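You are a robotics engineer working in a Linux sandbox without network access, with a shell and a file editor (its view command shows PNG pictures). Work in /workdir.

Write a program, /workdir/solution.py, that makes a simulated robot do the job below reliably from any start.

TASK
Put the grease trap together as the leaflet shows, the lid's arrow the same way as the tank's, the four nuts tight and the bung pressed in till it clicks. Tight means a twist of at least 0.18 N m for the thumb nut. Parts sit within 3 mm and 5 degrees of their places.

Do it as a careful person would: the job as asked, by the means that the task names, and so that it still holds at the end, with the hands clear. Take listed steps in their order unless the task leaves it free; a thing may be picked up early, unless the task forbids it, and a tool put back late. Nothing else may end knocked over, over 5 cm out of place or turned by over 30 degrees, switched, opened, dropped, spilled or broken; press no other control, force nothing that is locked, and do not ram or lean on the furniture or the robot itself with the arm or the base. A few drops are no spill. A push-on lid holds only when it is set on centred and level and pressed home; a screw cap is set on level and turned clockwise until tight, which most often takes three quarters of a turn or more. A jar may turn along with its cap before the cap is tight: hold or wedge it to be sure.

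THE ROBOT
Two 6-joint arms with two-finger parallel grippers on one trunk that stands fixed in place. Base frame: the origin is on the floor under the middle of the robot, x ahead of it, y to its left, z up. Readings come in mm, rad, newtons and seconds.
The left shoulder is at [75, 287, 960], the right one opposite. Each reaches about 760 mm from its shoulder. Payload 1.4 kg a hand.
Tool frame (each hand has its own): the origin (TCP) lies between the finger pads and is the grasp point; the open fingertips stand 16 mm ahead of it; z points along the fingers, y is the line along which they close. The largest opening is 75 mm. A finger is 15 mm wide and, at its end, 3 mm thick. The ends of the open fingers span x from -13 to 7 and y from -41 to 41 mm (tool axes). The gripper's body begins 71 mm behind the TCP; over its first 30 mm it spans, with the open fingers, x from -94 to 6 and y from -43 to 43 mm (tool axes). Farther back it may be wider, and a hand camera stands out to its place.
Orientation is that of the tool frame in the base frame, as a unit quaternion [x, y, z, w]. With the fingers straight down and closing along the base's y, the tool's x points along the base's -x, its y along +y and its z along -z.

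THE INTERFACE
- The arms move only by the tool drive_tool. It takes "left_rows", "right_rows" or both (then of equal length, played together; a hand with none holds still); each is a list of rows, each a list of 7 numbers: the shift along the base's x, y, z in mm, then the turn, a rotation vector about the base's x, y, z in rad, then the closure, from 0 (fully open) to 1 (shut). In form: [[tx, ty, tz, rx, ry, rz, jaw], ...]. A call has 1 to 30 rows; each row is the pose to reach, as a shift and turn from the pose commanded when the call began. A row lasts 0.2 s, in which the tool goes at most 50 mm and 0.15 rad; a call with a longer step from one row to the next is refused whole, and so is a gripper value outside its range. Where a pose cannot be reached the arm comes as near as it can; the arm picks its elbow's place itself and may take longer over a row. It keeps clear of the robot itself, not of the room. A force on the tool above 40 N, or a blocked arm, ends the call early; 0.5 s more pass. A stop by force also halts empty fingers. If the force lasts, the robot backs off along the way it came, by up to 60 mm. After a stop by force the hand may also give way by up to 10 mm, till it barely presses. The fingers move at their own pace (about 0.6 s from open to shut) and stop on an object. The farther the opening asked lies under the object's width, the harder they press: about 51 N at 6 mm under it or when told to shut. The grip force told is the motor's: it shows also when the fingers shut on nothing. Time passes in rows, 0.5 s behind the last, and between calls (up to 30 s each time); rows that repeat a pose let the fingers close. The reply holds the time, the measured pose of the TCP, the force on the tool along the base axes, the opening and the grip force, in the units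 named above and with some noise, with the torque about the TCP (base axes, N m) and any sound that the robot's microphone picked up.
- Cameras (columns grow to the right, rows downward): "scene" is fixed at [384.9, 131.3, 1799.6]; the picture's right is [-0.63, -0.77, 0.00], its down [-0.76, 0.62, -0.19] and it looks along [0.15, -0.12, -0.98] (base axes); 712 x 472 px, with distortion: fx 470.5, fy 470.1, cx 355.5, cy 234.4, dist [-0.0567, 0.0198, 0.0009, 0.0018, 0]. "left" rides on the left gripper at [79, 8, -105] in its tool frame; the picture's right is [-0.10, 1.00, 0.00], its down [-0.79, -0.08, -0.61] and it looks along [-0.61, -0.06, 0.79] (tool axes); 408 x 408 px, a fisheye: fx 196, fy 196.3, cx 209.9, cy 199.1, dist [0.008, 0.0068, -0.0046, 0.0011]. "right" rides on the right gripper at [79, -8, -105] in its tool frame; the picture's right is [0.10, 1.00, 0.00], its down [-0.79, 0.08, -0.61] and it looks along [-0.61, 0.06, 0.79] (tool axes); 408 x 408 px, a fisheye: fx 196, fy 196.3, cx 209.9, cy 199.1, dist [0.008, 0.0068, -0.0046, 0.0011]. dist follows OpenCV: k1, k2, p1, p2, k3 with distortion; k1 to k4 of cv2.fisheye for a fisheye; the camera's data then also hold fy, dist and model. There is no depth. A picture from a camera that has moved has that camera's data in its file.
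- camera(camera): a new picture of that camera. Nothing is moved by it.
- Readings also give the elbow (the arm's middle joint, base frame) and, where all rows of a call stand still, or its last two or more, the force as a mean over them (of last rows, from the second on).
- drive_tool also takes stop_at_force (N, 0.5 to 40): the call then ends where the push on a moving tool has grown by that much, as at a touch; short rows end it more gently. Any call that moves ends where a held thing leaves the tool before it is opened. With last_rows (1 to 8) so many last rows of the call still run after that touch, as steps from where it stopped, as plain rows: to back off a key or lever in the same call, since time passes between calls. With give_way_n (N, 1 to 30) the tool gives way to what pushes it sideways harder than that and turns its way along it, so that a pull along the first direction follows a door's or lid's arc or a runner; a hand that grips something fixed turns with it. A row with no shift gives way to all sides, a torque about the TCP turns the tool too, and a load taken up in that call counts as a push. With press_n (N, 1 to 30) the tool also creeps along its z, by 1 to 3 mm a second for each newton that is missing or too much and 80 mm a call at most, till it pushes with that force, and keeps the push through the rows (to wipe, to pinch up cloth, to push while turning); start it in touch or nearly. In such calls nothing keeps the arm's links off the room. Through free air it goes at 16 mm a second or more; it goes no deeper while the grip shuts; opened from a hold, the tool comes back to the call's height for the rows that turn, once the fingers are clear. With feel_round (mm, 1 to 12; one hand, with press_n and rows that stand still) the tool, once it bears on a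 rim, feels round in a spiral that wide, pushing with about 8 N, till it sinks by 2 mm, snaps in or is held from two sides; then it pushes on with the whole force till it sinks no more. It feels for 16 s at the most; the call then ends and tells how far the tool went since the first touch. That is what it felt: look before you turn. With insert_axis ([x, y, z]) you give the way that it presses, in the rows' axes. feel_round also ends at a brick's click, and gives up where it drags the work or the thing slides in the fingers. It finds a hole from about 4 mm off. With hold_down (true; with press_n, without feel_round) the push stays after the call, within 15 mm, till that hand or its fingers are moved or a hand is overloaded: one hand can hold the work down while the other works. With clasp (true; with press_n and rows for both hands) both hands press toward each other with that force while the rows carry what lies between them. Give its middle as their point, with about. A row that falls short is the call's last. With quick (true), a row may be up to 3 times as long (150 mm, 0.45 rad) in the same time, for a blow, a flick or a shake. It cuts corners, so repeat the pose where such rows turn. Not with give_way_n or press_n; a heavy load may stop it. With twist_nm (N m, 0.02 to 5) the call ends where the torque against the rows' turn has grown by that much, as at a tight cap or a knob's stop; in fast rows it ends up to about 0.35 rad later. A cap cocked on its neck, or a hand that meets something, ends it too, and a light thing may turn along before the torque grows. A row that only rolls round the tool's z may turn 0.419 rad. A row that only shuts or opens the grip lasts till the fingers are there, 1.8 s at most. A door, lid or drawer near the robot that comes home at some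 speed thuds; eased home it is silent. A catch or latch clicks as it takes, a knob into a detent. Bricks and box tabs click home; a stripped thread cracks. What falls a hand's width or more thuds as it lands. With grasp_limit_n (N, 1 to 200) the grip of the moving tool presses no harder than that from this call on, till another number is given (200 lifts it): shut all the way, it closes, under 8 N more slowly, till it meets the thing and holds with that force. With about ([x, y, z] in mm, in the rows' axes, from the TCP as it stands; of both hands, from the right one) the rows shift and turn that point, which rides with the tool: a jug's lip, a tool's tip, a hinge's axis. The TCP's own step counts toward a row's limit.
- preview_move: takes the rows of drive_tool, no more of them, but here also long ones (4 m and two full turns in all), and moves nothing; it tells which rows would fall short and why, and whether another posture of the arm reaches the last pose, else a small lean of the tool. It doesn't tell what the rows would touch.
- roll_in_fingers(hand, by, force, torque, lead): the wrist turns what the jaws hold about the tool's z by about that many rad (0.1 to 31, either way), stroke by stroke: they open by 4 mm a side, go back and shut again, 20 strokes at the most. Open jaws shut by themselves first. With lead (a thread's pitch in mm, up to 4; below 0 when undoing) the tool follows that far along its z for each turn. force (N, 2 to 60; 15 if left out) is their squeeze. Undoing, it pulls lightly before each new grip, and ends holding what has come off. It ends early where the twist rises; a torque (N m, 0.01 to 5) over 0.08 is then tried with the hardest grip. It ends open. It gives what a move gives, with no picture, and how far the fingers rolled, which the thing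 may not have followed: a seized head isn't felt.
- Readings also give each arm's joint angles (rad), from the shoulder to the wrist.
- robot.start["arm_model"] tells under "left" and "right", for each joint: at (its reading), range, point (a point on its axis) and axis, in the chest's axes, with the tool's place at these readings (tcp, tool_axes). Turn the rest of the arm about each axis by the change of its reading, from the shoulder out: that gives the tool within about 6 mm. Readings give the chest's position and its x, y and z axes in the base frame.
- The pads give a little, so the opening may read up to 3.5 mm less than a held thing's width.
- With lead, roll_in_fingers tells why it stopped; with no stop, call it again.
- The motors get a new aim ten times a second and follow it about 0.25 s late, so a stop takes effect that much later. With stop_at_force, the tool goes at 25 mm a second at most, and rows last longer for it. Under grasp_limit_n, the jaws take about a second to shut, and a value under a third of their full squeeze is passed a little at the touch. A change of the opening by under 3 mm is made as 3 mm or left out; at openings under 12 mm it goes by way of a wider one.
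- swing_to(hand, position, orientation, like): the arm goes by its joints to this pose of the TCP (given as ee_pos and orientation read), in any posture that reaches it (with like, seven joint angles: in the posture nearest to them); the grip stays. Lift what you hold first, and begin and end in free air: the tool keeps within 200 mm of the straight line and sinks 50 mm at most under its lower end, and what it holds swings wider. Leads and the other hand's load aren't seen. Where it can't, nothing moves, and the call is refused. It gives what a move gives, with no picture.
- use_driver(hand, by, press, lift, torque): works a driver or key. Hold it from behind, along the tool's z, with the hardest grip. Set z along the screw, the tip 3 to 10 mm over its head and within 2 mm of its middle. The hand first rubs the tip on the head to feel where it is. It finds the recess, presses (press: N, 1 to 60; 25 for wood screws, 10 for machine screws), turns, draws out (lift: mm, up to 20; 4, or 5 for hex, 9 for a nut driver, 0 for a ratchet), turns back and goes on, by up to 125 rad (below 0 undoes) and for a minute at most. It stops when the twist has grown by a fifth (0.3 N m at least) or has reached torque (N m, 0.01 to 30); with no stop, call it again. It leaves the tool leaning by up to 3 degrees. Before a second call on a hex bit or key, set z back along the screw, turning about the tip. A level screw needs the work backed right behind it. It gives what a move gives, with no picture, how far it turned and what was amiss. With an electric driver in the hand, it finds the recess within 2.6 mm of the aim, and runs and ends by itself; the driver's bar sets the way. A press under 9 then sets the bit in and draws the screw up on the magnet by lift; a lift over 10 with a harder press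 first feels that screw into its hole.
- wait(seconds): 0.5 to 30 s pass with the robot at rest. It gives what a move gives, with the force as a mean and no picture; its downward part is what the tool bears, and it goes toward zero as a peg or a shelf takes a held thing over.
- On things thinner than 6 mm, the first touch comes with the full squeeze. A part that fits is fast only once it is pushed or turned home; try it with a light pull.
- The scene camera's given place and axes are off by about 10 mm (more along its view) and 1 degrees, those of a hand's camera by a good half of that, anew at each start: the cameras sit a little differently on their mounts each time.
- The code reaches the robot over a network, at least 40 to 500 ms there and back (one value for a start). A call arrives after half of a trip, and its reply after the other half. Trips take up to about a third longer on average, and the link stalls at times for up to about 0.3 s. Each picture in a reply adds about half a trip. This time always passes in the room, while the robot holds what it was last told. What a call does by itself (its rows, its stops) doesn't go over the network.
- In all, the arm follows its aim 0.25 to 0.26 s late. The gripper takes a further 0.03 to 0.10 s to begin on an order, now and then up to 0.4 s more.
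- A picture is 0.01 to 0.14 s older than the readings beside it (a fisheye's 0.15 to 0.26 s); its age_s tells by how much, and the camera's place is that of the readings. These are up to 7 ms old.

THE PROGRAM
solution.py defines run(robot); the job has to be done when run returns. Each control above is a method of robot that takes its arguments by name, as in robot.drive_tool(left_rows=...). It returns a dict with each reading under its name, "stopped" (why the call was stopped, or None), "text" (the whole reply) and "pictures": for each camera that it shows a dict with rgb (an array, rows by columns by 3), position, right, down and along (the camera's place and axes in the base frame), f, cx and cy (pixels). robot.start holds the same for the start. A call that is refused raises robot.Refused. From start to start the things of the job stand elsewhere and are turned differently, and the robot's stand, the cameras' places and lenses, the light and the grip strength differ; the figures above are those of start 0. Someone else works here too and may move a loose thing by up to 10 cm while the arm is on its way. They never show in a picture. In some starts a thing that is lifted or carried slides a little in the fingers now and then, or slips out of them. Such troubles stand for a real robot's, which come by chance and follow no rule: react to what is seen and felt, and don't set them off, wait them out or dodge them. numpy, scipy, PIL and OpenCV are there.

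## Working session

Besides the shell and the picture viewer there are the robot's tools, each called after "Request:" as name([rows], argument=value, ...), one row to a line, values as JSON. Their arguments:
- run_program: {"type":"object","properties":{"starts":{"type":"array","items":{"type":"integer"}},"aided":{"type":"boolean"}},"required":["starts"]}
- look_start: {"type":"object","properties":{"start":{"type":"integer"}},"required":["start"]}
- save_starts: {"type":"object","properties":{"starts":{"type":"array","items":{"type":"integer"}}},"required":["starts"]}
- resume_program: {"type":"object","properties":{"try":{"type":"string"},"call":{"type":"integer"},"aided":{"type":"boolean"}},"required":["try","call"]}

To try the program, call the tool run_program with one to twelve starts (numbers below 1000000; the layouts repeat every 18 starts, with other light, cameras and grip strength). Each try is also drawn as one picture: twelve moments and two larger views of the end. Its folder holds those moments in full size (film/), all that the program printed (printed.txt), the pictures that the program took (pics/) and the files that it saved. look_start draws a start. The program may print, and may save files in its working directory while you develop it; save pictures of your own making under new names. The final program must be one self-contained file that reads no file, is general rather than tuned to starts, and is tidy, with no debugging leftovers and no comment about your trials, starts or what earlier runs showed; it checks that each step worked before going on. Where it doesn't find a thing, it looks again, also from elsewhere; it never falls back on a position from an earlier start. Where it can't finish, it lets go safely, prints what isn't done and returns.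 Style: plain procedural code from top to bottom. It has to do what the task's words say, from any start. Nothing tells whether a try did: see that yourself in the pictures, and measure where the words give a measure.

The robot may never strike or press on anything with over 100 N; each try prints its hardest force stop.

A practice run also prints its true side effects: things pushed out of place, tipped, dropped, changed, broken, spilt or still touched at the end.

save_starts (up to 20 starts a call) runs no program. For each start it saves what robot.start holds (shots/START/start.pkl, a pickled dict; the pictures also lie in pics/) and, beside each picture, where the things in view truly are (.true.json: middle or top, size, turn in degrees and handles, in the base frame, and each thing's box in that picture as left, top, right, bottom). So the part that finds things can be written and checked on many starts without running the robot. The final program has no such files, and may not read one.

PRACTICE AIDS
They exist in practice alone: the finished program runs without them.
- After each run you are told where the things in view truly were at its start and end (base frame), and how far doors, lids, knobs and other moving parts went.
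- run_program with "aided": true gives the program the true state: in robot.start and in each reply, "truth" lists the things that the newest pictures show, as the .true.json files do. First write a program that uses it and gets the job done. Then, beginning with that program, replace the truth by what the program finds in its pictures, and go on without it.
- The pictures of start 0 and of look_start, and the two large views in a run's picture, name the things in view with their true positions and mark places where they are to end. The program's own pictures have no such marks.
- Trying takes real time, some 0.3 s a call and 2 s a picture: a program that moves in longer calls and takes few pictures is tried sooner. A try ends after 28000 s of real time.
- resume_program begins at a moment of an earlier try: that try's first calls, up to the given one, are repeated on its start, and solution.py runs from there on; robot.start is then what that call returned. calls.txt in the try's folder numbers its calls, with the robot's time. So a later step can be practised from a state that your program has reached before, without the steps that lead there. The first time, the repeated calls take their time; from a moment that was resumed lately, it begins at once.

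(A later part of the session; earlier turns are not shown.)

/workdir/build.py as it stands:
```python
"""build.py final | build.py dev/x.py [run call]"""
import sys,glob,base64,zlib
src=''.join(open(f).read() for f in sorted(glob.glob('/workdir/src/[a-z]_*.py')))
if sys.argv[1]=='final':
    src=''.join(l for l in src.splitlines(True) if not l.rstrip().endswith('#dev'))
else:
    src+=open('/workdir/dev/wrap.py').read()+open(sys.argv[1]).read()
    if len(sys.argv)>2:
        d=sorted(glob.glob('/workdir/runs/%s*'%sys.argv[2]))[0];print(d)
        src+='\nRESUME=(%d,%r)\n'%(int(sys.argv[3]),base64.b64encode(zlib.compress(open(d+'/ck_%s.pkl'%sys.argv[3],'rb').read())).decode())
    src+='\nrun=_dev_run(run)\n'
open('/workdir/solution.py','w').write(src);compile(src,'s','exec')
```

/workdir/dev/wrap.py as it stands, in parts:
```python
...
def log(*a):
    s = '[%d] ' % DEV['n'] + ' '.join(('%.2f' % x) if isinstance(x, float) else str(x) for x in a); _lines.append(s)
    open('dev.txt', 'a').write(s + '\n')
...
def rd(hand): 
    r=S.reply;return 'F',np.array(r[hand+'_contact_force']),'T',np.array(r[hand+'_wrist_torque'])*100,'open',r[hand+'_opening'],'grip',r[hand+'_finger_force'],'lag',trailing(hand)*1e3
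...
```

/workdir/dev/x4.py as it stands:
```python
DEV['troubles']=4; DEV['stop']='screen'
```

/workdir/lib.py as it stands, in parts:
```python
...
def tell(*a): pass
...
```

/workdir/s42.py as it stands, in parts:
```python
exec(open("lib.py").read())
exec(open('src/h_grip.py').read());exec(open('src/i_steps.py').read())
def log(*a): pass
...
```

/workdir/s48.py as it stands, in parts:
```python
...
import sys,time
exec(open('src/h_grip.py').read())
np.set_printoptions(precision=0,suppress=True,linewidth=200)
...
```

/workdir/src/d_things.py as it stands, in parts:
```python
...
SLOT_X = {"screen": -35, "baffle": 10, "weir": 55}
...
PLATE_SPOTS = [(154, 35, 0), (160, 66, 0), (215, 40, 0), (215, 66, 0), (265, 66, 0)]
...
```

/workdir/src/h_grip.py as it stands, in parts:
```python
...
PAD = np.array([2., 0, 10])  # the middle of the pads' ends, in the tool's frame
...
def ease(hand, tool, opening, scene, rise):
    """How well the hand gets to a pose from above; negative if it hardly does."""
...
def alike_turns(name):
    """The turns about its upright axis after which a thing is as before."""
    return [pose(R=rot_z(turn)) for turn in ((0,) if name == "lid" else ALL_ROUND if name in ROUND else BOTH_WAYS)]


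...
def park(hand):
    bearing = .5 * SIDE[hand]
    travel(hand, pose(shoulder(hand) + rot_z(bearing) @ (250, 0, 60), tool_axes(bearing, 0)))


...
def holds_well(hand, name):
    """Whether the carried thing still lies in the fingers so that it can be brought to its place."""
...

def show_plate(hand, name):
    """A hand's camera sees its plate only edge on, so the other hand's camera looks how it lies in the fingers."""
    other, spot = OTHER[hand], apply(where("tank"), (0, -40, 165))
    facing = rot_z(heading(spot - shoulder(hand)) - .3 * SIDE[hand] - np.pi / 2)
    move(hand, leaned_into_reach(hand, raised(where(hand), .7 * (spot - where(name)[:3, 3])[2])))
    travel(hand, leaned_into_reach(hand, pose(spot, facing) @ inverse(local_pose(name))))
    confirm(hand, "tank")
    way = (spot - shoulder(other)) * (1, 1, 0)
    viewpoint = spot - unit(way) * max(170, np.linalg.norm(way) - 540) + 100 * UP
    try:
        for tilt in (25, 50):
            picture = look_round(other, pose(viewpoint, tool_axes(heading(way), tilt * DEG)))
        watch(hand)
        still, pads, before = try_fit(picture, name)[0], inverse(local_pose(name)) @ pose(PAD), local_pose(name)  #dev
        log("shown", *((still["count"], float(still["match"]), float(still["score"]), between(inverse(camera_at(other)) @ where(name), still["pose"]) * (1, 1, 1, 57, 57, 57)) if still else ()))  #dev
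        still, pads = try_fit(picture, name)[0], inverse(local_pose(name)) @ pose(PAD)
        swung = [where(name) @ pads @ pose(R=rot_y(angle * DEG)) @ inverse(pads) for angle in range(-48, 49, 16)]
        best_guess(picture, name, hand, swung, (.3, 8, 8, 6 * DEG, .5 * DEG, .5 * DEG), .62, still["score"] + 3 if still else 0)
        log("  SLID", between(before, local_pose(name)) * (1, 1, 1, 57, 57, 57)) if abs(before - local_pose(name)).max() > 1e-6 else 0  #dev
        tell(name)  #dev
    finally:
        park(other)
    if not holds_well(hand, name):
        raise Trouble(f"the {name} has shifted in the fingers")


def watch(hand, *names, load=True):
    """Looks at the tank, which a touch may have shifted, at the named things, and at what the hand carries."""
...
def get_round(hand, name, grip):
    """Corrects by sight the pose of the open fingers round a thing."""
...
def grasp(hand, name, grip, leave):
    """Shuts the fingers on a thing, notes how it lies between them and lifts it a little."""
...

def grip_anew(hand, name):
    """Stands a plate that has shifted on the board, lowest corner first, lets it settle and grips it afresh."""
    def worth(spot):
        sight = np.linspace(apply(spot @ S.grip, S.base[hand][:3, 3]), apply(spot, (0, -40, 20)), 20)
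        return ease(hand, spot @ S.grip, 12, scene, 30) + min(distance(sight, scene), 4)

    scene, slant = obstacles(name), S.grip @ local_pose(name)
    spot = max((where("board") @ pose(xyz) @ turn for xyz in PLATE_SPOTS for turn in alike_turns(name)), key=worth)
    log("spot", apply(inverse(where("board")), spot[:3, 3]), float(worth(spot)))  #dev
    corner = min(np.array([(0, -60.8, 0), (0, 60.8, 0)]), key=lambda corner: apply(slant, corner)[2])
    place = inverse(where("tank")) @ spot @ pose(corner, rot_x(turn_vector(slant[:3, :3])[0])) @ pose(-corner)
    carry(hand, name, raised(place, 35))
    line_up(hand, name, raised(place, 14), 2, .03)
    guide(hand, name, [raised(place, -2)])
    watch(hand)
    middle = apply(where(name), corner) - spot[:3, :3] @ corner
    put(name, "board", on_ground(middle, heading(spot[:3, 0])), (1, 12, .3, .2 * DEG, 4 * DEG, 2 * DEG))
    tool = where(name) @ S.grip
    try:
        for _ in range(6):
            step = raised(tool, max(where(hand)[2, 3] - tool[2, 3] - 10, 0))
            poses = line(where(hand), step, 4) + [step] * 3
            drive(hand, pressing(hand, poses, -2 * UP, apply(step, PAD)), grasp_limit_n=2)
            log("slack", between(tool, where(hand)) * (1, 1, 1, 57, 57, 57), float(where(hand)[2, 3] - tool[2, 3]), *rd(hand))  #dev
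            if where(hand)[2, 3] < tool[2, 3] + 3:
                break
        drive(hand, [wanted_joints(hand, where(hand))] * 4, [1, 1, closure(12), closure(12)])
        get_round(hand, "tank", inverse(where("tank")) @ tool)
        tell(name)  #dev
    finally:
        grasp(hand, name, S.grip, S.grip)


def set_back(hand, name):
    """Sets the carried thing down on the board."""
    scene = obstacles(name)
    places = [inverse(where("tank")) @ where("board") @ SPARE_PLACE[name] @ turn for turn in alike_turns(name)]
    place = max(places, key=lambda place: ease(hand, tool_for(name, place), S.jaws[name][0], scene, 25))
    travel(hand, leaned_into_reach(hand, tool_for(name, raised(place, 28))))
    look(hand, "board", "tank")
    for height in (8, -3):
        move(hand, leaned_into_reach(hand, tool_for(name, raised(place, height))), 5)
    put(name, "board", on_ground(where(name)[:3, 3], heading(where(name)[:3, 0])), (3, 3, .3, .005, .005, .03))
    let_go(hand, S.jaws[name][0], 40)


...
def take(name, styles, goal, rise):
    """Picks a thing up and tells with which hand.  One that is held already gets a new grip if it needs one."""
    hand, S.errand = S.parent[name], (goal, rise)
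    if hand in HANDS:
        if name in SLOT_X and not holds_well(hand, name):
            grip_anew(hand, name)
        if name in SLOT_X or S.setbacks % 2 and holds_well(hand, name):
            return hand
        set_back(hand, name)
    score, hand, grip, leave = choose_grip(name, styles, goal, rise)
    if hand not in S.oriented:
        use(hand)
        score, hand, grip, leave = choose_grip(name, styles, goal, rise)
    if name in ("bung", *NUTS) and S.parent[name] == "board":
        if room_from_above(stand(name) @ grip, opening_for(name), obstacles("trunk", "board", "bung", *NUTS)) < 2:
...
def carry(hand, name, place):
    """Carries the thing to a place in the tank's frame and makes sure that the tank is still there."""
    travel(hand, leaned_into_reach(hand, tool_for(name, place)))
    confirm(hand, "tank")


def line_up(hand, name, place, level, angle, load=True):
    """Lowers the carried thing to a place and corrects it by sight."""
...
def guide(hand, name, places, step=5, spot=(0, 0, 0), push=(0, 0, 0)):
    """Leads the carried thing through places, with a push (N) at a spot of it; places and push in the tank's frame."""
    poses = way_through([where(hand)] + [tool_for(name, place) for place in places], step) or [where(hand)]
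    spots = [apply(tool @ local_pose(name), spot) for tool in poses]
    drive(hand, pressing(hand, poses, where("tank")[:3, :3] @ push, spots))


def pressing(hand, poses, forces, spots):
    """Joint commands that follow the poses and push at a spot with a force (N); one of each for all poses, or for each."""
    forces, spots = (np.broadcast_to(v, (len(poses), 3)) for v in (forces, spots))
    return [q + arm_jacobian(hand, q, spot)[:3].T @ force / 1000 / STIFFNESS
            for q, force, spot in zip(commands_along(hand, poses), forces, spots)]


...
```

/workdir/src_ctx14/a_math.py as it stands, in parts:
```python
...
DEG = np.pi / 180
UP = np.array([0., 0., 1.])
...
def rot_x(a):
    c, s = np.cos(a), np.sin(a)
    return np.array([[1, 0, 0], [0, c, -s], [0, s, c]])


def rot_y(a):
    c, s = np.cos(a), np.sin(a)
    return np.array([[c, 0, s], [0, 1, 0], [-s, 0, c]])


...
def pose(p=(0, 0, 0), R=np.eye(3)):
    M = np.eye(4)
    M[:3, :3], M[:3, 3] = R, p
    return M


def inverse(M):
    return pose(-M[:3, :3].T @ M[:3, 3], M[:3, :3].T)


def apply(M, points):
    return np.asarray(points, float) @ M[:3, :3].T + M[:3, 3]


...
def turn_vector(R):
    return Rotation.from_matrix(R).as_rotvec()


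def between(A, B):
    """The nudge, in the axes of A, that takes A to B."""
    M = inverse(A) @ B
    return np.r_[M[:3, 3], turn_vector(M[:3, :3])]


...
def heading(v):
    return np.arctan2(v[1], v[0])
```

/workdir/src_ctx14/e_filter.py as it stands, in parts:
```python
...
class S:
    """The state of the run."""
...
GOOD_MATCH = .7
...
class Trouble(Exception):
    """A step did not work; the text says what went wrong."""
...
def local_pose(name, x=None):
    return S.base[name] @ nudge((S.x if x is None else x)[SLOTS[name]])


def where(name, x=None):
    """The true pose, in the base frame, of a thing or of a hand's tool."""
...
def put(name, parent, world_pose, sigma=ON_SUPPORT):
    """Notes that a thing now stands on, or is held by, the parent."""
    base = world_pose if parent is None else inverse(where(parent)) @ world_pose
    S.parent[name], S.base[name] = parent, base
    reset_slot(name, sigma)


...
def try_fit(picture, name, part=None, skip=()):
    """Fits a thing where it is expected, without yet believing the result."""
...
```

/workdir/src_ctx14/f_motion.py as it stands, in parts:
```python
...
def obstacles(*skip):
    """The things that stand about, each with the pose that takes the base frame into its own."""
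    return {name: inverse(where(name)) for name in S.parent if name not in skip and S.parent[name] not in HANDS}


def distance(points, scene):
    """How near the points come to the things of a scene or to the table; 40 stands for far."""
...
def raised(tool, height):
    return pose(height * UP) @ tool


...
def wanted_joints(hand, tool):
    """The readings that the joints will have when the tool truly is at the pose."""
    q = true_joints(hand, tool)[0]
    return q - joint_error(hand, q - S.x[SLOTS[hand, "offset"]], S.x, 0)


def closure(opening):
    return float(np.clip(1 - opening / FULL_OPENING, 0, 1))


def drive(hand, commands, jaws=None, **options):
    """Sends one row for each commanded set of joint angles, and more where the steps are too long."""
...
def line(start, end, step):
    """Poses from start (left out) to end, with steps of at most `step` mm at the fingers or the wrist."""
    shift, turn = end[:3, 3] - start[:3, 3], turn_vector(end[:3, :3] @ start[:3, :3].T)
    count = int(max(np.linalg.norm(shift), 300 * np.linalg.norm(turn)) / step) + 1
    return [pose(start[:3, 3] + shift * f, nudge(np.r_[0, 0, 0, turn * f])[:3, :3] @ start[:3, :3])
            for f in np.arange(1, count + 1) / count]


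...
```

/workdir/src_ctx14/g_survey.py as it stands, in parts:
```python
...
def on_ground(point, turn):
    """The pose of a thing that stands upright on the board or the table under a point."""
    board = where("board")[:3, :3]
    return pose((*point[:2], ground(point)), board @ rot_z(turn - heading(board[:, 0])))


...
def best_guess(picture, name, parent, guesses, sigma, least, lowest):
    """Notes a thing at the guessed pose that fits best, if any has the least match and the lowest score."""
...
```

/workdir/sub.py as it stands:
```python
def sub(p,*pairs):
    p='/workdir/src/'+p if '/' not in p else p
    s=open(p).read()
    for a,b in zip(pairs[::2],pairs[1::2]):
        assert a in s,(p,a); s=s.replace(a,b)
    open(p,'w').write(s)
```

```bash
cd /workdir && cat > tl.sh <<'E'
#!/bin/bash
d=$(ls -d /workdir/runs/$1* | tail -1); echo $d
grep -E "${2:-==|truth|SLID|shown|holds|TROUBLE|spot|slack|closed in|shut|in slot|left |EXC}" $d/dev.txt | grep -v "  see " | sed 's/  */ /g' | cut -c1-${3:-150}
E
chmod +x tl.sh; ./tl.sh 069
```

```text
/workdir/runs/069_start140
[26] holds 0.83 [ -0.3 -42.4 75.1] -7.96 -8.26
[34] truth screen [-12.5 -48.2 147. ] yaw -60.00 tilt 20 | belief [ -0.1 -42.4 164.4] yaw -61.2 tilt 0.3
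[34] shown 132 0.54 -4.64 [ 0.1 0.4 3.7 0.8 -0.1 0. ]
[34] SLID [ -0.1 -28.1 -15.3 -20.3 -0.4 1.1]
[34] truth screen [-12.5 -48.2 147. ] yaw -60.00 tilt 20 | belief [-11.5 -47.6 146.3] yaw -60.0 tilt 20.1
[35] holds 20.80 [ -0.1 -44.8 79.8] -7.95 -192.08
[35] TROUBLE screen the screen has shifted in the fingers
[35] == trouble screen t=63 real=31
[36] holds 20.80 [ -0.1 -44.8 79.8] -7.95 -192.08
[36] spot [154. 35. 0.] 7.71
[39] truth screen [151.8 7.9 51. ] yaw -1.00 tilt 21 | belief [152.8 8.8 50.5] yaw -0.4 tilt 21.0
[41] truth screen [153.4 9.1 31. ] yaw -1.00 tilt 21 | belief [154.3 10.2 30.9] yaw -0.4 tilt 20.6
[43] truth screen [152.4 12.1 31. ] yaw -1.00 tilt 21 | belief [153.2 12.4 31.4] yaw -0.2 tilt 20.5
[45] truth screen [151.6 11.5 17. ] yaw -1.00 tilt 21 | belief [153. 11.9 17.5] yaw -0.2 tilt 20.5
[46] slack [-14.6 3.4 -8.5 0.6 1.8 1.5] 16.53 F [0.9 1.8 1.1] T [ 3. -3. -5.] open 2.90 grip 5.70 lag [ 5.5 8.9 3.9 11.8 13.9 7.5]
[47] slack [-4.2 1.9 -2.1 -0.2 0.4 0.8] 4.66 F [-2.7 0.7 2.7] T [0. 8. 0.] open 2.90 grip 5.50 lag [ 3.6 23.4 -3.5 -10.1 -12.5 6.8]
[48] slack [-4.6 1.4 -0.3 -0.5 -0.8 0.2] 4.43 F [-0.6 -1.2 5.8] T [ 1. 9. -4.] open 2.90 grip 5.40 lag [ 0.9 29.8 19.1 6.3 -34.9 7.6]
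[49] slack [-4.4 1.4 -0.2 -0.5 -0.8 -0. ] 4.28 F [-0.1 -0.3 5.3] T [ 1. 6. -3.] open 2.90 grip 5.10 lag [ -0.7 29.6 14.9 16.5 -46.3 11.1]
[50] slack [-4.3 1.1 -0.8 -0.5 -0.8 0.1] 4.30 F [-3.2 2.4 4.4] T [-2. -2. -3.] open 2.90 grip 5.70 lag [ -1.2 28.8 12.9 19.1 -47. 9.1]
[51] slack [-4.2 1.2 -1. -0.5 -0.8 -0. ] 4.26 F [-1.1 -0.5 6.1] T [ 0. 12. -5.] open 2.90 grip 5.90 lag [ -3.6 29.4 19.3 4.5 -47.2 6.8]
[58] closed in [ 0.3 -0.1 -0.3 -0.2 0.5 -0.3]
[58] truth screen [150. -4.7 0. ] yaw 1.00 tilt 0 | belief [152.7 -7.8 0.4] yaw 0.0 tilt 0.1
[59] shut F [0.3 0.5 0.3] T [2. 2. 2.] open 2.40 grip 53.40 lag [ -1.7 6.6 2.8 -16.8 5.8 -3.8]
[68] truth screen [ 0.7 -40.8 159. ] yaw -61.00 tilt 1 | belief [ -0.9 -41.3 160.2] yaw -61.4 tilt 0.7
[68] shown 130 0.75 21.09 [-0.7 2.8 -0.8 -0.2 0. 0.8]
[68] SLID [-0.2 3.3 -1. -0.2 -0.3 0.6]
[68] truth screen [ 0.7 -40.8 159. ] yaw -61.00 tilt 1 | belief [ 1.8 -39.1 159.3] yaw -60.7 tilt 1.1
[69] holds 4.30 [ 0.1 -46.2 75.6] -7.93 -10.23
[72] truth screen [-34.8 -3.7 151. ] yaw -1.00 tilt 10 | belief [-34.4 -2.7 151.1] yaw -0.1 tilt 9.7
[74] truth screen [-38. -6.1 125. ] yaw -1.00 tilt 10 | belief [-37.7 -4.3 125.3] yaw 0.1 tilt 9.5
[79] truth screen [-35.8 -5.7 128. ] yaw -1.00 tilt 11 | belief [-35.8 -3.9 128.8] yaw -0.2 tilt 10.2
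[81] truth screen [-35. -5.1 129. ] yaw -1.00 tilt 11 | belief [-35.6 -3.6 129.9] yaw -0.1 tilt 10.4
[87] truth screen [-35.8 -0.7 83. ] yaw 0.00 tilt 1 | belief [-35.6 -0. 82.9] yaw 0.6 tilt 0.6
[87] in slot [ 0.3 -59.8 64.6 -0.9 60.2 65.2] F [ 0. 0.2 -0.6] T [1. 2. 0.] open 2.40 grip 54.20 lag [ -8. 9.5 10.4 -1.9 -16.3 -4. ]
[89] truth screen [-35.8 -0.7 43. ] yaw 0.00 tilt 1 | belief [-35.6 0.2 42.8] yaw 0.6 tilt 1.0
[95] truth screen [-35. -0.1 18. ] yaw 0.00 tilt 0 | belief [-34.9 -0.2 18.7] yaw -0.2 tilt 0.1
[95] left True [0.1 0.7 0.1]
[95] == done screen t=153 real=101
[95] EXC Traceback (most recent call last):
 if DEV.get('stop')==what: raise SystemExit
```

```bash
cd /workdir && python3 build.py dev/x4.py 063_start187 67
```

```text
/workdir/runs/063_start187
```

Request:
resume_program(try="063_start187", call=67, aided=true)

```text
start 187: the program ran to its end; ended at 222 s after 102 calls; force stops 0; side effects: none; picture: runs/070_start187/film.png
truly, at the start (base frame, mm): grease trap tank middle [451.0, 395.0, 818.0], turned -43.0 degrees; perforated screen middle [679.0, 215.0, 797.0], turned -43.0 degrees; arched baffle middle [606.0, 283.0, 798.0], turned -43.0 degrees; low weir middle [643.0, 249.0, 788.0], turned -43.0 degrees; crumb strainer middle [528.0, 163.0, 798.0], turned 47.0 degrees; outlet pipe middle [609.0, 88.0, 792.0], turned -43.0 degrees; trap lid middle [230.0, 543.0, 768.0], turned 47.0 degrees; thumb nut middle [259.0, 372.0, 761.0], turned -43.0 degrees; thumb nut middle [303.0, 332.0, 761.0], turned -43.0 degrees; thumb nut middle [347.0, 291.0, 761.0], turned -43.0 degrees; thumb nut middle [391.0, 250.0, 761.0], turned -43.0 degrees; inspection bung middle [435.0, 209.0, 765.0], turned -43.0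 degrees; white parts board middle [422.0, 364.0, 754.0], turned -43.0 degrees; tart middle [200.0, 741.0, 754.0], turned -168.0 degrees; grease trap leaflet middle [651.0, 618.0, 873.0], turned -32.0 degrees
truly, at the end (base frame, mm): grease trap tank middle [451.0, 395.0, 818.0], turned -43.0 degrees; perforated screen middle [563.0, 253.0, 795.0], turned -40.0 degrees; arched baffle middle [608.0, 281.0, 798.0], turned -43.0 degrees; low weir middle [643.0, 249.0, 788.0], turned -43.0 degrees; crumb strainer middle [525.0, 160.0, 798.0], turned 51.0 degrees; outlet pipe middle [609.0, 88.0, 792.0], turned -43.0 degrees; trap lid middle [230.0, 543.0, 768.0], turned 47.0 degrees; thumb nut middle [303.0, 332.0, 761.0], turned -43.0 degrees; thumb nut middle [347.0, 291.0, 761.0], turned -43.0 degrees; thumb nut middle [391.0, 250.0, 761.0], turned -43.0 degrees; inspection bung middle [435.0, 209.0, 765.0], turned -43.0 degrees; white parts board middle [422.0, 364.0, 754.0], turned -43.0 degrees; grease trap leaflet middle [651.0, 618.0, 873.0], turned -32.0 degrees
screen: the screen is not in the fingers
screen: the screen is not in the fingers
screen: the screen is not in the fingers
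screen: the screen is not in the fingers
EXC SystemExit()
```

```bash
cd /workdir && ./tl.sh 070
```

```text
/workdir/runs/070_start187
[68] holds 28.37 [ 2. -51.7 92.2] -5.44 -3.60
[68] spot [154. 35. 0.] 9.75
[71] truth screen [158.4 -21.8 31. ] yaw 1.00 tilt 44 | belief [157. 0.7 47.7] yaw 0.1 tilt 5.0
[73] truth screen [163.6 -17. 26. ] yaw 3.00 tilt 42 | belief [162.8 5.2 44.5] yaw 0.6 tilt 3.9
[78] truth screen [162.2 -15.6 27. ] yaw 3.00 tilt 42 | belief [161.3 7.1 45.5] yaw 0.9 tilt 3.6
[83] truth screen [161.5 -14.8 26. ] yaw 3.00 tilt 42 | belief [160. 7.8 46.1] yaw 1.2 tilt 3.4
[88] truth screen [161.5 -14.8 26. ] yaw 4.00 tilt 41 | belief [159.9 8.2 46.3] yaw 1.2 tilt 3.7
[94] truth screen [167.4 -9.4 27. ] yaw 6.00 tilt 42 | belief [168.1 13.7 46.7] yaw 1.3 tilt 3.9
[95] slack [-60.2 -6.3 -31.2 0.8 -2. -1.9] 67.75 F [-3.5 -0.1 4.7] T [ 8. -7. 6.] open 3.00 grip 5.40 lag [ -8.8 38.8 3.5 52.1 -40.9 -4.3]
[96] slack [-60. -5.2 -31.2 0.5 -1.8 -1.6] 67.58 F [-0.9 0.1 4.4] T [ 8. -5. 0.] open 3.00 grip 5.40 lag [ -8.3 30.7 17.5 55.5 -41.6 3.4]
[97] slack [-59.4 -4.5 -30.4 0.5 -1.7 -1.6] 66.70 F [ 0.7 -2.1 5.7] T [ 6. -2. 6.] open 3.00 grip 5.90 lag [ -6.8 30.7 22. 58.3 -40.8 7. ]
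[98] slack [-59.1 -4.1 -30.2 0.4 -1.7 -1.6] 66.29 F [-0.7 -1. 5.1] T [ 7. -2. 3.] open 3.00 grip 5.40 lag [ -5.3 31.6 22.7 55.2 -41.7 7.4]
[99] slack [-58.5 -3.2 -29.9 0.3 -1.6 -1.5] 65.58 F [-1.3 -0.4 5.9] T [8. 0. 1.] open 3.00 grip 5.20 lag [ -4.5 32.6 21.6 52. -41.1 7.4]
[100] slack [-57.6 -2.2 -30. 0.1 -1.5 -1.2] 64.87 F [-1.5 0.6 4.8] T [5. 0. 0.] open 3.00 grip 5.40 lag [ -2.9 33.5 22.4 43.8 -41.9 7.6]
[116] closed in [ 0.2 -0.1 -0.7 -0.9 0.9 0. ]
[116] truth screen [178.8 -27.5 -2. ] yaw 3.00 tilt 17 | belief [169.9 13.5 0.2] yaw -0.5 tilt 0.1
[117] shut F [-0.3 0.4 1. ] T [-1. 2. -4.] open 0.00 grip 42.90 lag [2.6 1.8 0.6 0.4 2.7 9.8]
[117] TROUBLE screen the screen is not in the fingers
[117] == trouble screen t=142 real=47
[119] plan screen 14.24 left lean -2.5 [-3.3 0. 74.9] 16.00 take reach/room 26 3.30 short 0 leave reach/room [148, 92] 9.70
[125] truth screen [178.8 -27.5 -2. ] yaw 3.00 tilt 17 | belief [174.3 8.5 -0.2] yaw -0.5 tilt 8.8
[139] closed in [-0.3 -0.9 -0.7 0.3 -0.2 0.4]
[139] == round screen t=174 real=68
[140] shut F [-2.8 0.6 -1. ] T [-3. -2. 4.] open 0.00 grip 43.20 lag [ 4.3 -5.3 -0.1 1.4 8.3 -5.1]
[140] TROUBLE screen the screen is not in the fingers
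[140] == trouble screen t=175 real=68
[142] plan screen 17.06 left lean -2.5 [-3.3 0. 74.9] 16.00 take reach/room 31 4.20 short 0 leave reach/room [148, 92] 9.70
[147] truth screen [178.8 -27.5 -2. ] yaw 3.00 tilt 17 | belief [173.1 5.4 -0.1] yaw -0.2 tilt 8.4
[154] closed in [-0.3 0.4 -1. 0.4 0.1 0.1]
[154] == round screen t=197 real=84
[155] shut F [ 2.8 -1.1 -0.9] T [ 3. 2. -2.] open 0.00 grip 43.30 lag [ 4.6 -18.7 0.2 4. 7.7 7.7]
[155] TROUBLE screen the screen is not in the fingers
[155] == trouble screen t=199 real=85
[157] plan screen 17.39 left lean -2.5 [-3. 0. 68.9] 16.00 take reach/room 34 3.50 short 0 leave reach/room [150, 97] 8.90
[163] truth screen [178.8 -27.5 -2. ] yaw 3.00 tilt 17 | belief [172.8 5.5 -0.1] yaw 0.2 tilt 8.1
[168] closed in [-0.3 -1. 0.6 0.6 0.4 0.1]
[168] == round screen t=220 real=102
[169] shut F [ 1.5 -1.3 -0.7] T [ 6. 2. -1.] open 0.00 grip 42.80 lag [ -1. -15.6 3.6 -4.4 -4.4 -4.9]
[169] TROUBLE screen the screen is not in the fingers
[169] == trouble screen t=222 real=102
[169] EXC Traceback (most recent call last):
 if DEV.get('stop')==label or DEV['nt']>=DEV.get('troubles',99): raise SystemExit
```

```bash
cd /workdir && python3 - <<'E'
from sub import sub
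sub('h_grip.py','''        if name in SLOT_X and not holds_well(hand, name):
            grip_anew(hand, name)
''','','''        park(other)
    if not holds_well(hand, name):
        raise Trouble(f"the {name} has shifted in the fingers")
''','''        park(other)
''')
sub('i_steps.py','''    show_plate(hand, name)
''','''    show_plate(hand, name)
    if not holds_well(hand, name):
        grip_anew(hand, name)
        raise Trouble(f"the {name} had shifted in the fingers")
''')
E
python3 build.py dev/x4.py 063_start187 67
```

```text
/workdir/runs/063_start187
```

Request:
resume_program(try="063_start187", call=67, aided=true)

```text
start 187: the program ran to its end; ended at 203 s after 67 calls; force stops 0; side effects: none; picture: runs/071_start187/film.png
truly, at the start (base frame, mm): grease trap tank middle [451.0, 395.0, 818.0], turned -43.0 degrees; perforated screen middle [679.0, 215.0, 797.0], turned -43.0 degrees; arched baffle middle [606.0, 283.0, 798.0], turned -43.0 degrees; low weir middle [643.0, 249.0, 788.0], turned -43.0 degrees; crumb strainer middle [528.0, 163.0, 798.0], turned 47.0 degrees; outlet pipe middle [609.0, 88.0, 792.0], turned -43.0 degrees; trap lid middle [230.0, 543.0, 768.0], turned 47.0 degrees; thumb nut middle [259.0, 372.0, 761.0], turned -43.0 degrees; thumb nut middle [303.0, 332.0, 761.0], turned -43.0 degrees; thumb nut middle [347.0, 291.0, 761.0], turned -43.0 degrees; thumb nut middle [391.0, 250.0, 761.0], turned -43.0 degrees; inspection bung middle [435.0, 209.0, 765.0], turned -43.0 degrees; white parts board middle [422.0, 364.0, 754.0], turned -43.0 degrees; tart middle [200.0, 741.0, 754.0], turned -168.0 degrees; grease trap leaflet middle [651.0, 618.0, 873.0], turned -32.0 degrees
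truly, at the end (base frame, mm): grease trap tank middle [451.0, 395.0, 818.0], turned -43.0 degrees; perforated screen middle [593.0, 291.0, 794.0], turned -43.0 degrees; arched baffle middle [608.0, 281.0, 798.0], turned -43.0 degrees; low weir middle [643.0, 249.0, 788.0], turned -43.0 degrees; crumb strainer middle [528.0, 163.0, 798.0], turned 47.0 degrees; outlet pipe middle [609.0, 88.0, 792.0], turned -43.0 degrees; trap lid middle [230.0, 543.0, 768.0], turned 47.0 degrees; thumb nut middle [259.0, 372.0, 761.0], turned -43.0 degrees; thumb nut middle [303.0, 332.0, 761.0], turned -43.0 degrees; thumb nut middle [347.0, 291.0, 761.0], turned -43.0 degrees; thumb nut middle [391.0, 250.0, 761.0], turned -43.0 degrees; inspection bung middle [435.0, 209.0, 765.0], turned -43.0 degrees; white parts board middle [422.0, 364.0, 754.0], turned -43.0 degrees; grease trap leaflet middle [651.0, 618.0, 873.0], turned -32.0 degrees
screen: the left arm was stopped: stopped in row 6 (left hand): the held thing left the tool; the commanded pose is now the measured one
screen: the screen is not in the fingers
screen: the screen is not in the fingers
screen: the screen was not where it was thought to be
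EXC SystemExit()
```

```bash
cd /workdir && ./tl.sh 071
```

```text
/workdir/runs/071_start187
[78] truth screen [-13. -49.1 150. ] yaw -53.00 tilt 35 | belief [ -1.4 -38.2 163.4] yaw -54.2 tilt 0.4
[78] shown 138 0.59 9.16 [ 0.3 6.4 -3. 0.5 0. 0.1]
[78] SLID [ 0.7 -40.4 -6.3 -34.4 -0.9 1.1]
[78] truth screen [-13. -49.1 150. ] yaw -53.00 tilt 35 | belief [-13.7 -46.5 149.2] yaw -52.9 tilt 34.7
[79] holds 55.44 [ 1.9 -65.3 74.6] -5.44 -375.45
[79] spot [154. 35. 0.] 8.19
[82] truth screen [154.7 33.5 62. ] yaw -1.00 tilt 40 | belief [153.4 34.2 61.5] yaw -0.3 tilt 40.3
[84] truth screen [155.4 34.2 41. ] yaw -1.00 tilt 40 | belief [154.4 35.4 40.8] yaw -0.3 tilt 40.4
[86] truth screen [155.4 34.2 26. ] yaw -1.00 tilt 40 | belief [154.6 35.6 25.8] yaw -0.4 tilt 40.3
[87] slack [-27.8 5. -23.8 -0.3 2.4 2.2] 36.00 F [ 3.5 -1.3 -2.1] T [-6. -2. -7.] open 3.00 grip 4.90 lag [ 3.3 -18.1 11.5 1.6 15.6 3. ]
[88] slack [ -6.9 8. -12.8 -0.4 2.6 2.8] 12.41 F [-0.6 -0.2 0.2] T [-4. 4. -5.] open 3.00 grip 4.70 lag [ -1.7 14.3 6. -20.4 17.4 -3.3]
[89] slack [ 1.4 5.9 -2.2 -0.7 0.4 1.3] -0.12 F [-1. -0.6 3.6] T [ 1. 12. 0.] open 3.00 grip 4.70 lag [ 0.4 26.4 8.9 -3.7 -15.2 9.8]
[93] closed in [-0.5 -0.6 -1. 0.2 -0.2 -0.3]
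[93] truth screen [153. 25.1 0. ] yaw 0.00 tilt 9 | belief [155. -8. 0.2] yaw -0.1 tilt 0.1
[94] shut F [-1.6 -0.3 1.4] T [ 5. -2. 1.] open 2.20 grip 56.40 lag [ -5.2 12.1 -1.1 1.7 -10.4 0.7]
[95] !! stopped in row 6 (left hand): the held thing left the tool; the commanded pose is now the measured one
[95] TROUBLE screen the left arm was stopped: stopped in row 6 (left hand): the held thing left the tool; the commanded pose is now the measured one
[95] == trouble screen t=134 real=43
[99] plan screen 19.29 left lean -2.5 [-3. 0. 68.9] 16.00 take reach/room 42 4.10 short 0 leave reach/room [150, 97] 8.90
[107] truth screen [174.8 20.8 -3. ] yaw 0.00 tilt 24 | belief [165.9 -3.2 0.4] yaw 0.3 tilt 0.5
[114] closed in [ 0.3 0.8 -0.4 0.2 0. -0.2]
[114] == round screen t=164 real=62
[115] shut F [ 2.3 -0.1 -1.2] T [ 1. 0. -2.] open 0.00 grip 42.90 lag [ -1.1 -17.9 1.2 0.5 0.7 8.9]
[115] TROUBLE screen the screen is not in the fingers
[115] == trouble screen t=166 real=62
[117] plan screen 19.32 left lean -2.5 [-3. 0. 68.9] 16.00 take reach/room 40 4.40 short 0 leave reach/room [148, 96] 8.90
[121] truth screen [174.8 20.8 -3. ] yaw 0.00 tilt 24 | belief [168.6 -6.3 0.2] yaw 0.3 tilt 3.4
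[125] closed in [ 0.1 -0.1 1.8 0.1 -0.2 0.1]
[125] == round screen t=184 real=77
[126] shut F [ 1.7 -1.3 1.5] T [-7. 4. 3.] open 0.00 grip 43.00 lag [-3.6 10.1 3.4 -5.5 4.7 -7.3]
[126] TROUBLE screen the screen is not in the fingers
[126] == trouble screen t=186 real=78
[128] plan screen 19.32 left lean -2.5 [-3. 0. 68.9] 16.00 take reach/room 41 4.30 short 0 leave reach/room [148, 96] 8.90
[134] TROUBLE screen the screen was not where it was thought to be
[134] == trouble screen t=203 real=91
[134] EXC Traceback (most recent call last):
 if DEV.get('stop')==label or DEV['nt']>=DEV.get('troubles',99): raise SystemExit
```

```bash
cd /workdir && python3 - <<'E'
s=open('src/h_grip.py').read()
a=s.index('def grip_anew'); b=s.index('def set_back')
new='''def grip_anew(hand, name):
    """Stands a plate that has shifted on the board, lets it settle between slack fingers and grips it afresh."""
    def worth(spot):
        sight = np.linspace(apply(spot @ S.grip, S.base[hand][:3, 3]), apply(spot, (0, -40, 20)), 20)
        return ease(hand, spot @ S.grip, 12, scene, 30) + min(distance(sight, scene), 4)

    scene, crept = obstacles(name), apply(inverse(local_pose(name)), PAD) - apply(S.grip, PAD)
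    spot = max((where("board") @ pose(xyz) @ turn for xyz in PLATE_SPOTS for turn in alike_turns(name)), key=worth)
    log("spot", apply(inverse(where("board")), spot[:3, 3]), float(worth(spot)))  #dev
    slant = pose((0, crept[1], 0)) @ S.grip @ local_pose(name)
    hang = -apply(slant, [(0, -60.8, 0), (0, 60.8, 0)])[:, 2].min()
    place = inverse(where("tank")) @ raised(spot @ slant, hang)
    carry(hand, name, raised(place, 35))
    line_up(hand, name, raised(place, 14), 2, .03)
    guide(hand, name, [raised(place, -2)])
    watch(hand)
    middle = apply(where(hand), PAD) - spot[:3, :3] @ (apply(S.grip, PAD) + crept)
    put(name, "board", on_ground(middle, heading(spot[:3, 0])), (1, 6, .3, .2 * DEG, 4 * DEG, 2 * DEG))
    tool = where(name) @ pose((0, crept[1], 0)) @ S.grip
    try:
        for _ in range(8):
            step = raised(tool, max(where(hand)[2, 3] - tool[2, 3] - 10, 0))
            poses = line(where(hand), step, 4) + [step] * 3
            drive(hand, pressing(hand, poses, -2 * UP, apply(step, PAD)), grasp_limit_n=2)
            log("slack", between(tool, where(hand)) * (1, 1, 1, 57, 57, 57), float(where(hand)[2, 3] - tool[2, 3]), *rd(hand))  #dev
            if where(hand)[2, 3] < tool[2, 3] + 5:
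                break
        drive(hand, [wanted_joints(hand, where(hand))] * 4, [1, 1, closure(12), closure(12)])
        get_round(hand, "tank", inverse(where("tank")) @ where(name) @ S.grip)
        tell(name)  #dev
    finally:
        grasp(hand, name, S.grip, S.grip)


'''
open('src/h_grip.py','w').write(s[:a]+new+s[b:])
E
python3 build.py dev/x4.py 063_start187 67
```

```text
/workdir/runs/063_start187
```

Request:
resume_program(try="063_start187", call=67, aided=true)

```text
start 187: the program ran to its end; ended at 317 s after 135 calls; force stops 0; side effects: gt screen is still touched; picture: runs/072_start187/film.png
truly, at the start (base frame, mm): grease trap tank middle [451.0, 395.0, 818.0], turned -43.0 degrees; perforated screen middle [679.0, 215.0, 797.0], turned -43.0 degrees; arched baffle middle [606.0, 283.0, 798.0], turned -43.0 degrees; low weir middle [643.0, 249.0, 788.0], turned -43.0 degrees; crumb strainer middle [528.0, 163.0, 798.0], turned 47.0 degrees; outlet pipe middle [609.0, 88.0, 792.0], turned -43.0 degrees; trap lid middle [230.0, 543.0, 768.0], turned 47.0 degrees; thumb nut middle [259.0, 372.0, 761.0], turned -43.0 degrees; thumb nut middle [303.0, 332.0, 761.0], turned -43.0 degrees; thumb nut middle [347.0, 291.0, 761.0], turned -43.0 degrees; thumb nut middle [391.0, 250.0, 761.0], turned -43.0 degrees; inspection bung middle [435.0, 209.0, 765.0], turned -43.0 degrees; white parts board middle [422.0, 364.0, 754.0], turned -43.0 degrees; tart middle [200.0, 741.0, 754.0], turned -168.0 degrees; grease trap leaflet middle [651.0, 618.0, 873.0], turned -32.0 degrees
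truly, at the end (base frame, mm): grease trap tank middle [451.0, 395.0, 818.0], turned -43.0 degrees; perforated screen middle [392.0, 357.0, 911.0], turned -41.0 degrees; arched baffle middle [606.0, 283.0, 798.0], turned -43.0 degrees; low weir middle [643.0, 249.0, 788.0], turned -43.0 degrees; crumb strainer middle [529.0, 163.0, 798.0], turned 47.0 degrees; outlet pipe middle [609.0, 88.0, 792.0], turned -43.0 degrees; trap lid middle [230.0, 543.0, 768.0], turned 47.0 degrees; thumb nut middle [347.0, 291.0, 761.0], turned -43.0 degrees; thumb nut middle [391.0, 250.0, 761.0], turned -43.0 degrees; inspection bung middle [435.0, 209.0, 765.0], turned -43.0 degrees; white parts board middle [422.0, 364.0, 754.0], turned -43.0 degrees; grease trap leaflet middle [651.0, 618.0, 873.0], turned -32.0 degrees
screen: the screen had shifted in the fingers
screen: the screen does not enter its slot
screen: the screen had shifted in the fingers
screen: the screen does not enter its slot
EXC SystemExit()
```

```bash
cd /workdir && ./tl.sh 072
```

```text
/workdir/runs/072_start187
[78] truth screen [-13. -49.1 150. ] yaw -53.00 tilt 35 | belief [ -1.4 -38.2 163.5] yaw -54.2 tilt 0.4
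[78] shown 139 0.61 9.90 [ 0. 2.7 -1.3 0.6 -0. 0. ]
[78] SLID [ 0.7 -40.4 -6.4 -34.5 -0.9 1.1]
[78] truth screen [-13. -49.1 150. ] yaw -53.00 tilt 35 | belief [-13.7 -46.5 149.2] yaw -52.8 tilt 34.8
[79] holds 55.57 [ 1.9 -65.5 74.6] -5.44 -376.33
[79] spot [154. 35. 0.] 8.92
[82] truth screen [154.8 -44.3 62. ] yaw -1.00 tilt 40 | belief [153. -42.6 60.7] yaw 0.0 tilt 40.7
[84] truth screen [154.1 -43.6 40. ] yaw -1.00 tilt 40 | belief [153.5 -42.7 39.7] yaw 0.0 tilt 40.8
[86] truth screen [155.5 -43.6 26. ] yaw 0.00 tilt 40 | belief [153.4 -42.2 25.5] yaw 0.2 tilt 40.5
[87] slack [-50.1 -2.8 -27.5 0.6 -0.9 -1.1] 57.09 F [-2.2 0.2 4.8] T [ 6. 9. -3.] open 3.00 grip 5.30 lag [ 1.2 33.6 18. 23.9 -21.8 8.9]
[88] slack [-49.3 -3.8 -28.5 0.8 -1. -1. ] 56.99 F [-1.4 -1.2 6.9] T [ 8. 2. -7.] open 3.00 grip 4.70 lag [ -8.1 39.5 22.2 31.4 -35.9 8.6]
[89] slack [-49.4 -3.7 -28.3 0.7 -1. -1.2] 56.95 F [-3.1 -0.2 6.4] T [ 5. -1. -6.] open 3.00 grip 4.10 lag [ -9.4 39.8 20.8 34. -37.1 7. ]
[90] slack [-49.6 -3.5 -28.3 0.7 -1.1 -1.2] 57.11 F [-2.1 -0.1 6.3] T [ 7. 4. -2.] open 3.00 grip 4.60 lag [ -9.5 40. 21.1 32.8 -38.5 5.9]
[91] slack [-49.6 -3.5 -28.1 0.7 -1.1 -1.1] 56.98 F [-2.7 -0.9 7. ] T [ 7. -2. -7.] open 3.00 grip 4.40 lag [ -9. 39.8 19.7 35.7 -38.1 5.3]
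[92] slack [-49.7 -3.5 -28. 0.7 -1.1 -1.2] 57.05 F [-2.4 -0.8 6. ] T [ 8. 0. -6.] open 3.00 grip 4.90 lag [ -8.7 40.2 19.2 36.5 -38.4 8.3]
[93] slack [-49.6 -3.5 -27.9 0.7 -1.2 -1.2] 56.87 F [-3.5 0.2 6.2] T [11. -1. -4.] open 3.00 grip 4.60 lag [ -9. 39.3 17.2 36.8 -39.4 8.2]
[94] slack [-49.6 -3.4 -27.8 0.6 -1.2 -1.3] 56.88 F [-1.1 -1.2 6.1] T [ 9. 1. -3.] open 3.00 grip 4.70 lag [ -9.1 39.3 20.3 35.5 -40.3 6.4]
[103] closed in [-0.4 -0.2 0.2 -0.4 0.4 -0.2]
[103] truth screen [151.1 -88.8 0. ] yaw 0.00 tilt 5 | belief [152. -7.1 0.2] yaw 0.2 tilt 0.1
[104] shut F [-0.2 0.5 1.2] T [-4. 5. -4.] open 2.50 grip 55.90 lag [ 3.9 7.4 3. -3. 14.3 6.2]
[105] TROUBLE screen the screen had shifted in the fingers
[105] == trouble screen t=146 real=58
[114] truth screen [-64.6 -87.6 162. ] yaw -55.00 tilt 0 | belief [ 1.4 -40.8 162.5] yaw -54.6 tilt 0.2
[114] shown 140 0.64 12.65 [ 0. -0.1 0.3 -0.3 -0.2 0.1]
[114] truth screen [-64.6 -87.6 162. ] yaw -55.00 tilt 0 | belief [ 1.4 -40.8 162.5] yaw -54.6 tilt 0.2
[115] holds 0.68 [ -0. -29.7 75.3] -5.43 -3.12
[118] truth screen [-34.8 -84.4 136. ] yaw 0.00 tilt 10 | belief [-34.2 -3.5 150.7] yaw -0.3 tilt 10.2
[120] truth screen [-36.2 -82.9 114. ] yaw 0.00 tilt 10 | belief [-37. -0.7 128.8] yaw 0.5 tilt 10.1
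[125] truth screen [-34.8 -84.4 114. ] yaw 0.00 tilt 10 | belief [-33.4 -3.3 128.8] yaw -0.3 tilt 10.1
[129] truth screen [-34.7 -83. 114. ] yaw 0.00 tilt 10 | belief [-34.4 -2.5 128.9] yaw -0.1 tilt 10.1
[135] truth screen [-26.4 -68.4 113. ] yaw 1.00 tilt 4 | belief [-27.2 17.4 115.2] yaw 1.1 tilt 6.6
[135] in slot [ 12.1 -38. 91.8 9. 81.5 103.1] F [-1.8 -1.6 8.7] T [-23. 44. -8.] open 2.50 grip 56.20 lag [ -2.6 40.4 32.2 61.1 -35.4 15.8]
[135] TROUBLE screen the screen does not enter its slot
[135] == trouble screen t=201 real=109
[144] truth screen [-67.4 -87.5 176. ] yaw -54.00 tilt 6 | belief [ 1. -38.3 172.8] yaw -54.0 tilt 1.2
[144] shown 139 0.60 10.18 [-0.4 -0.9 0.5 -0.9 -0. 0.2]
[144] SLID [ -0. -20.7 -19.3 -13.3 0.2 -0.1]
[144] truth screen [-67.4 -87.5 176. ] yaw -54.00 tilt 6 | belief [ -7. -44.1 152. ] yaw -54.2 tilt 12.1
[145] holds 18.43 [ -0.3 -30.6 90. ] -5.44 -6.05
[145] spot [154. 35. 0.] 8.63
[148] truth screen [155.2 -94.6 73. ] yaw 0.00 tilt 6 | belief [155. -18.7 46.8] yaw -0.2 tilt 13.3
[150] truth screen [152.4 -94.5 52. ] yaw 0.00 tilt 6 | belief [152.1 -19.3 26.6] yaw 0.1 tilt 13.3
[152] truth screen [154.5 -93.8 53. ] yaw 0.00 tilt 6 | belief [154.5 -17.7 28.1] yaw 0.3 tilt 12.9
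[154] truth screen [153.1 -93.8 36. ] yaw 0.00 tilt 6 | belief [153.1 -17.3 11. ] yaw 0.4 tilt 12.8
[155] slack [ -1.2 7.8 -10.2 -0.7 2.2 2.9] 6.14 F [ 0.5 -0.4 1.5] T [0. 3. 4.] open 3.00 grip 5.20 lag [ -4.6 7.1 6.6 -16.6 -2.7 -6.1]
[156] slack [ 1.1 7. -1.8 -1.1 0.2 1.9] -0.03 F [-2.5 0.2 4.7] T [ 5. 14. -5.] open 3.00 grip 5.40 lag [ -5.6 29.2 16.1 -19.5 -20. 7.2]
[160] closed in [ 0.2 0.4 -0.4 0.3 0.4 0.1]
[160] truth screen [149.6 -93. 0. ] yaw 0.00 tilt 10 | belief [153.1 -6.4 0.3] yaw 0.1 tilt 0.1
[161] shut F [-0.4 -0.1 -0.2] T [ 9. -5. 3.] open 2.50 grip 56.20 lag [-1.9 0. 1.1 -6.8 -5.4 4.8]
[162] TROUBLE screen the screen had shifted in the fingers
[162] == trouble screen t=250 real=153
[171] truth screen [-69.6 -89.5 162. ] yaw -54.00 tilt 1 | belief [ 0.5 -39.6 163. ] yaw -54.3 tilt 0.4
[171] shown 139 0.62 9.15 [ 0.1 1.6 0.1 -0.4 -0.2 0.3]
[171] SLID [ -0. -13.5 8. -11.4 0. 0. ]
[171] truth screen [-69.6 -89.5 162. ] yaw -54.00 tilt 1 | belief [ -3.2 -42.2 170.2] yaw -54.3 tilt 11.7
[172] holds 18.01 [ -0.1 -30.1 62.3] -5.43 -15.47
[175] truth screen [-35.2 -75.2 121. ] yaw 0.00 tilt 21 | belief [-36.1 -1.4 158.5] yaw -0.1 tilt 10.9
[177] truth screen [-32.3 -73.9 119. ] yaw 2.00 tilt 17 | belief [-37.1 5. 155. ] yaw 2.2 tilt 14.1
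[182] truth screen [-26.8 -79.7 116. ] yaw 1.00 tilt 13 | belief [-31.1 2.3 148.8] yaw 1.4 tilt 13.8
[187] truth screen [-27.6 -80.4 115. ] yaw 1.00 tilt 14 | belief [-32.9 2. 149.7] yaw 1.2 tilt 15.4
[192] truth screen [-26.3 -83.3 115. ] yaw 1.00 tilt 13 | belief [-30.7 1.2 148.1] yaw 0.5 tilt 15.6
[202] truth screen [-17.2 -68. 114. ] yaw 2.00 tilt 7 | belief [-24.3 19.8 135.9] yaw 1.5 tilt 10.2
[202] in slot [ 18.3 -33.5 110.7 13.3 85.3 126.6] F [-4.2 -1.4 14.6] T [-70. 103. -21.] open 2.50 grip 56.10 lag [ 1.2 61.6 45.8 101.9 -40.1 33.6]
[202] TROUBLE screen the screen does not enter its slot
[202] == trouble screen t=317 real=217
[202] EXC Traceback (most recent call last):
 if DEV.get('stop')==label or DEV['nt']>=DEV.get('troubles',99): raise SystemExit
```

```bash
cd /workdir && python3 - <<'E'
from sub import sub
sub('h_grip.py','''    slant = pose((0, crept[1], 0)) @ S.grip @ local_pose(name)
    hang = -apply(slant, [(0, -60.8, 0), (0, 60.8, 0)])[:, 2].min()
    place = inverse(where("tank")) @ raised(spot @ slant, hang)
''','''    swing = turn_vector((S.grip @ local_pose(name))[:3, :3])[0]
    corner = np.array([0, -np.copysign(60.8, swing), 0])
    place = inverse(where("tank")) @ spot @ pose(corner, rot_x(swing)) @ pose(-corner)
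''','''    middle = apply(where(hand), PAD) - spot[:3, :3] @ (apply(S.grip, PAD) + crept)
''','''    middle = apply(where(name), corner) - spot[:3, :3] @ corner
''')
s=open('src/h_grip.py').read()
a=s.index('        still, pads, before = try_fit'); b=s.index('        tell(name)  #dev\n    finally:\n        park(other)')
s=s[:a]+'''        still, before = try_fit(picture, name)[0], local_pose(name)  #dev
        log("shown", *((still["count"], float(still["match"]), float(still["score"])) if still else ()))  #dev
        pads = inverse(local_pose(name)) @ pose(PAD)
        swings = [pads @ pose(R=rot_y(angle * DEG)) @ inverse(pads) for angle in range(-48, 49, 16)]
        for shifts in ((0,), (-25, 25), (-75, -50, 50, 75)):
            guesses = [where(name) @ swing @ pose((0, y, 0)) for swing in swings for y in shifts]
            if best_guess(picture, name, hand, guesses, (.3, 8, 8, 6 * DEG, .5 * DEG, .5 * DEG), GOOD_MATCH, 0):
                break
        log("  SLID" if np.linalg.norm(between(before, local_pose(name)) * (1, 1, 1, 57, 57, 57)) > 5 else "  shown off", between(before, local_pose(name)) * (1, 1, 1, 57, 57, 57))  #dev
'''+s[b:]
open('src/h_grip.py','w').write(s)
E
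python3 build.py dev/x4.py 063_start187 67
```

```text
/workdir/runs/063_start187
```

Request:
resume_program(try="063_start187", call=67, aided=true)

```text
start 187: the program ran to its end; ended at 193 s after 59 calls; force stops 0; side effects: none; picture: runs/073_start187/film.png
truly, at the start (base frame, mm): grease trap tank middle [451.0, 395.0, 818.0], turned -43.0 degrees; perforated screen middle [679.0, 215.0, 797.0], turned -43.0 degrees; arched baffle middle [606.0, 283.0, 798.0], turned -43.0 degrees; low weir middle [643.0, 249.0, 788.0], turned -43.0 degrees; crumb strainer middle [528.0, 163.0, 798.0], turned 47.0 degrees; outlet pipe middle [609.0, 88.0, 792.0], turned -43.0 degrees; trap lid middle [230.0, 543.0, 768.0], turned 47.0 degrees; thumb nut middle [259.0, 372.0, 761.0], turned -43.0 degrees; thumb nut middle [303.0, 332.0, 761.0], turned -43.0 degrees; thumb nut middle [347.0, 291.0, 761.0], turned -43.0 degrees; thumb nut middle [391.0, 250.0, 761.0], turned -43.0 degrees; inspection bung middle [435.0, 209.0, 765.0], turned -43.0 degrees; white parts board middle [422.0, 364.0, 754.0], turned -43.0 degrees; tart middle [200.0, 741.0, 754.0], turned -168.0 degrees; grease trap leaflet middle [651.0, 618.0, 873.0], turned -32.0 degrees
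truly, at the end (base frame, mm): grease trap tank middle [451.0, 395.0, 818.0], turned -43.0 degrees; perforated screen middle [426.0, 419.0, 815.0], turned -43.0 degrees; arched baffle middle [606.0, 283.0, 798.0], turned -43.0 degrees; low weir middle [643.0, 249.0, 788.0], turned -43.0 degrees; crumb strainer middle [531.0, 159.0, 798.0], turned 46.0 degrees; outlet pipe middle [609.0, 88.0, 792.0], turned -43.0 degrees; trap lid middle [230.0, 543.0, 768.0], turned 47.0 degrees; thumb nut middle [259.0, 372.0, 761.0], turned -43.0 degrees; thumb nut middle [303.0, 331.0, 761.0], turned -43.0 degrees; thumb nut middle [347.0, 291.0, 761.0], turned -43.0 degrees; thumb nut middle [391.0, 250.0, 761.0], turned -43.0 degrees; inspection bung middle [435.0, 209.0, 765.0], turned -43.0 degrees; white parts board middle [422.0, 364.0, 754.0], turned -43.0 degrees; grease trap leaflet middle [651.0, 618.0, 873.0], turned -32.0 degrees; tart middle [200.0, 741.0, 754.0], turned -168.0 degrees; tart middle [260.0, 801.0, 754.0], turned -54.0 degrees
screen: the screen had shifted in the fingers
EXC SystemExit()
```

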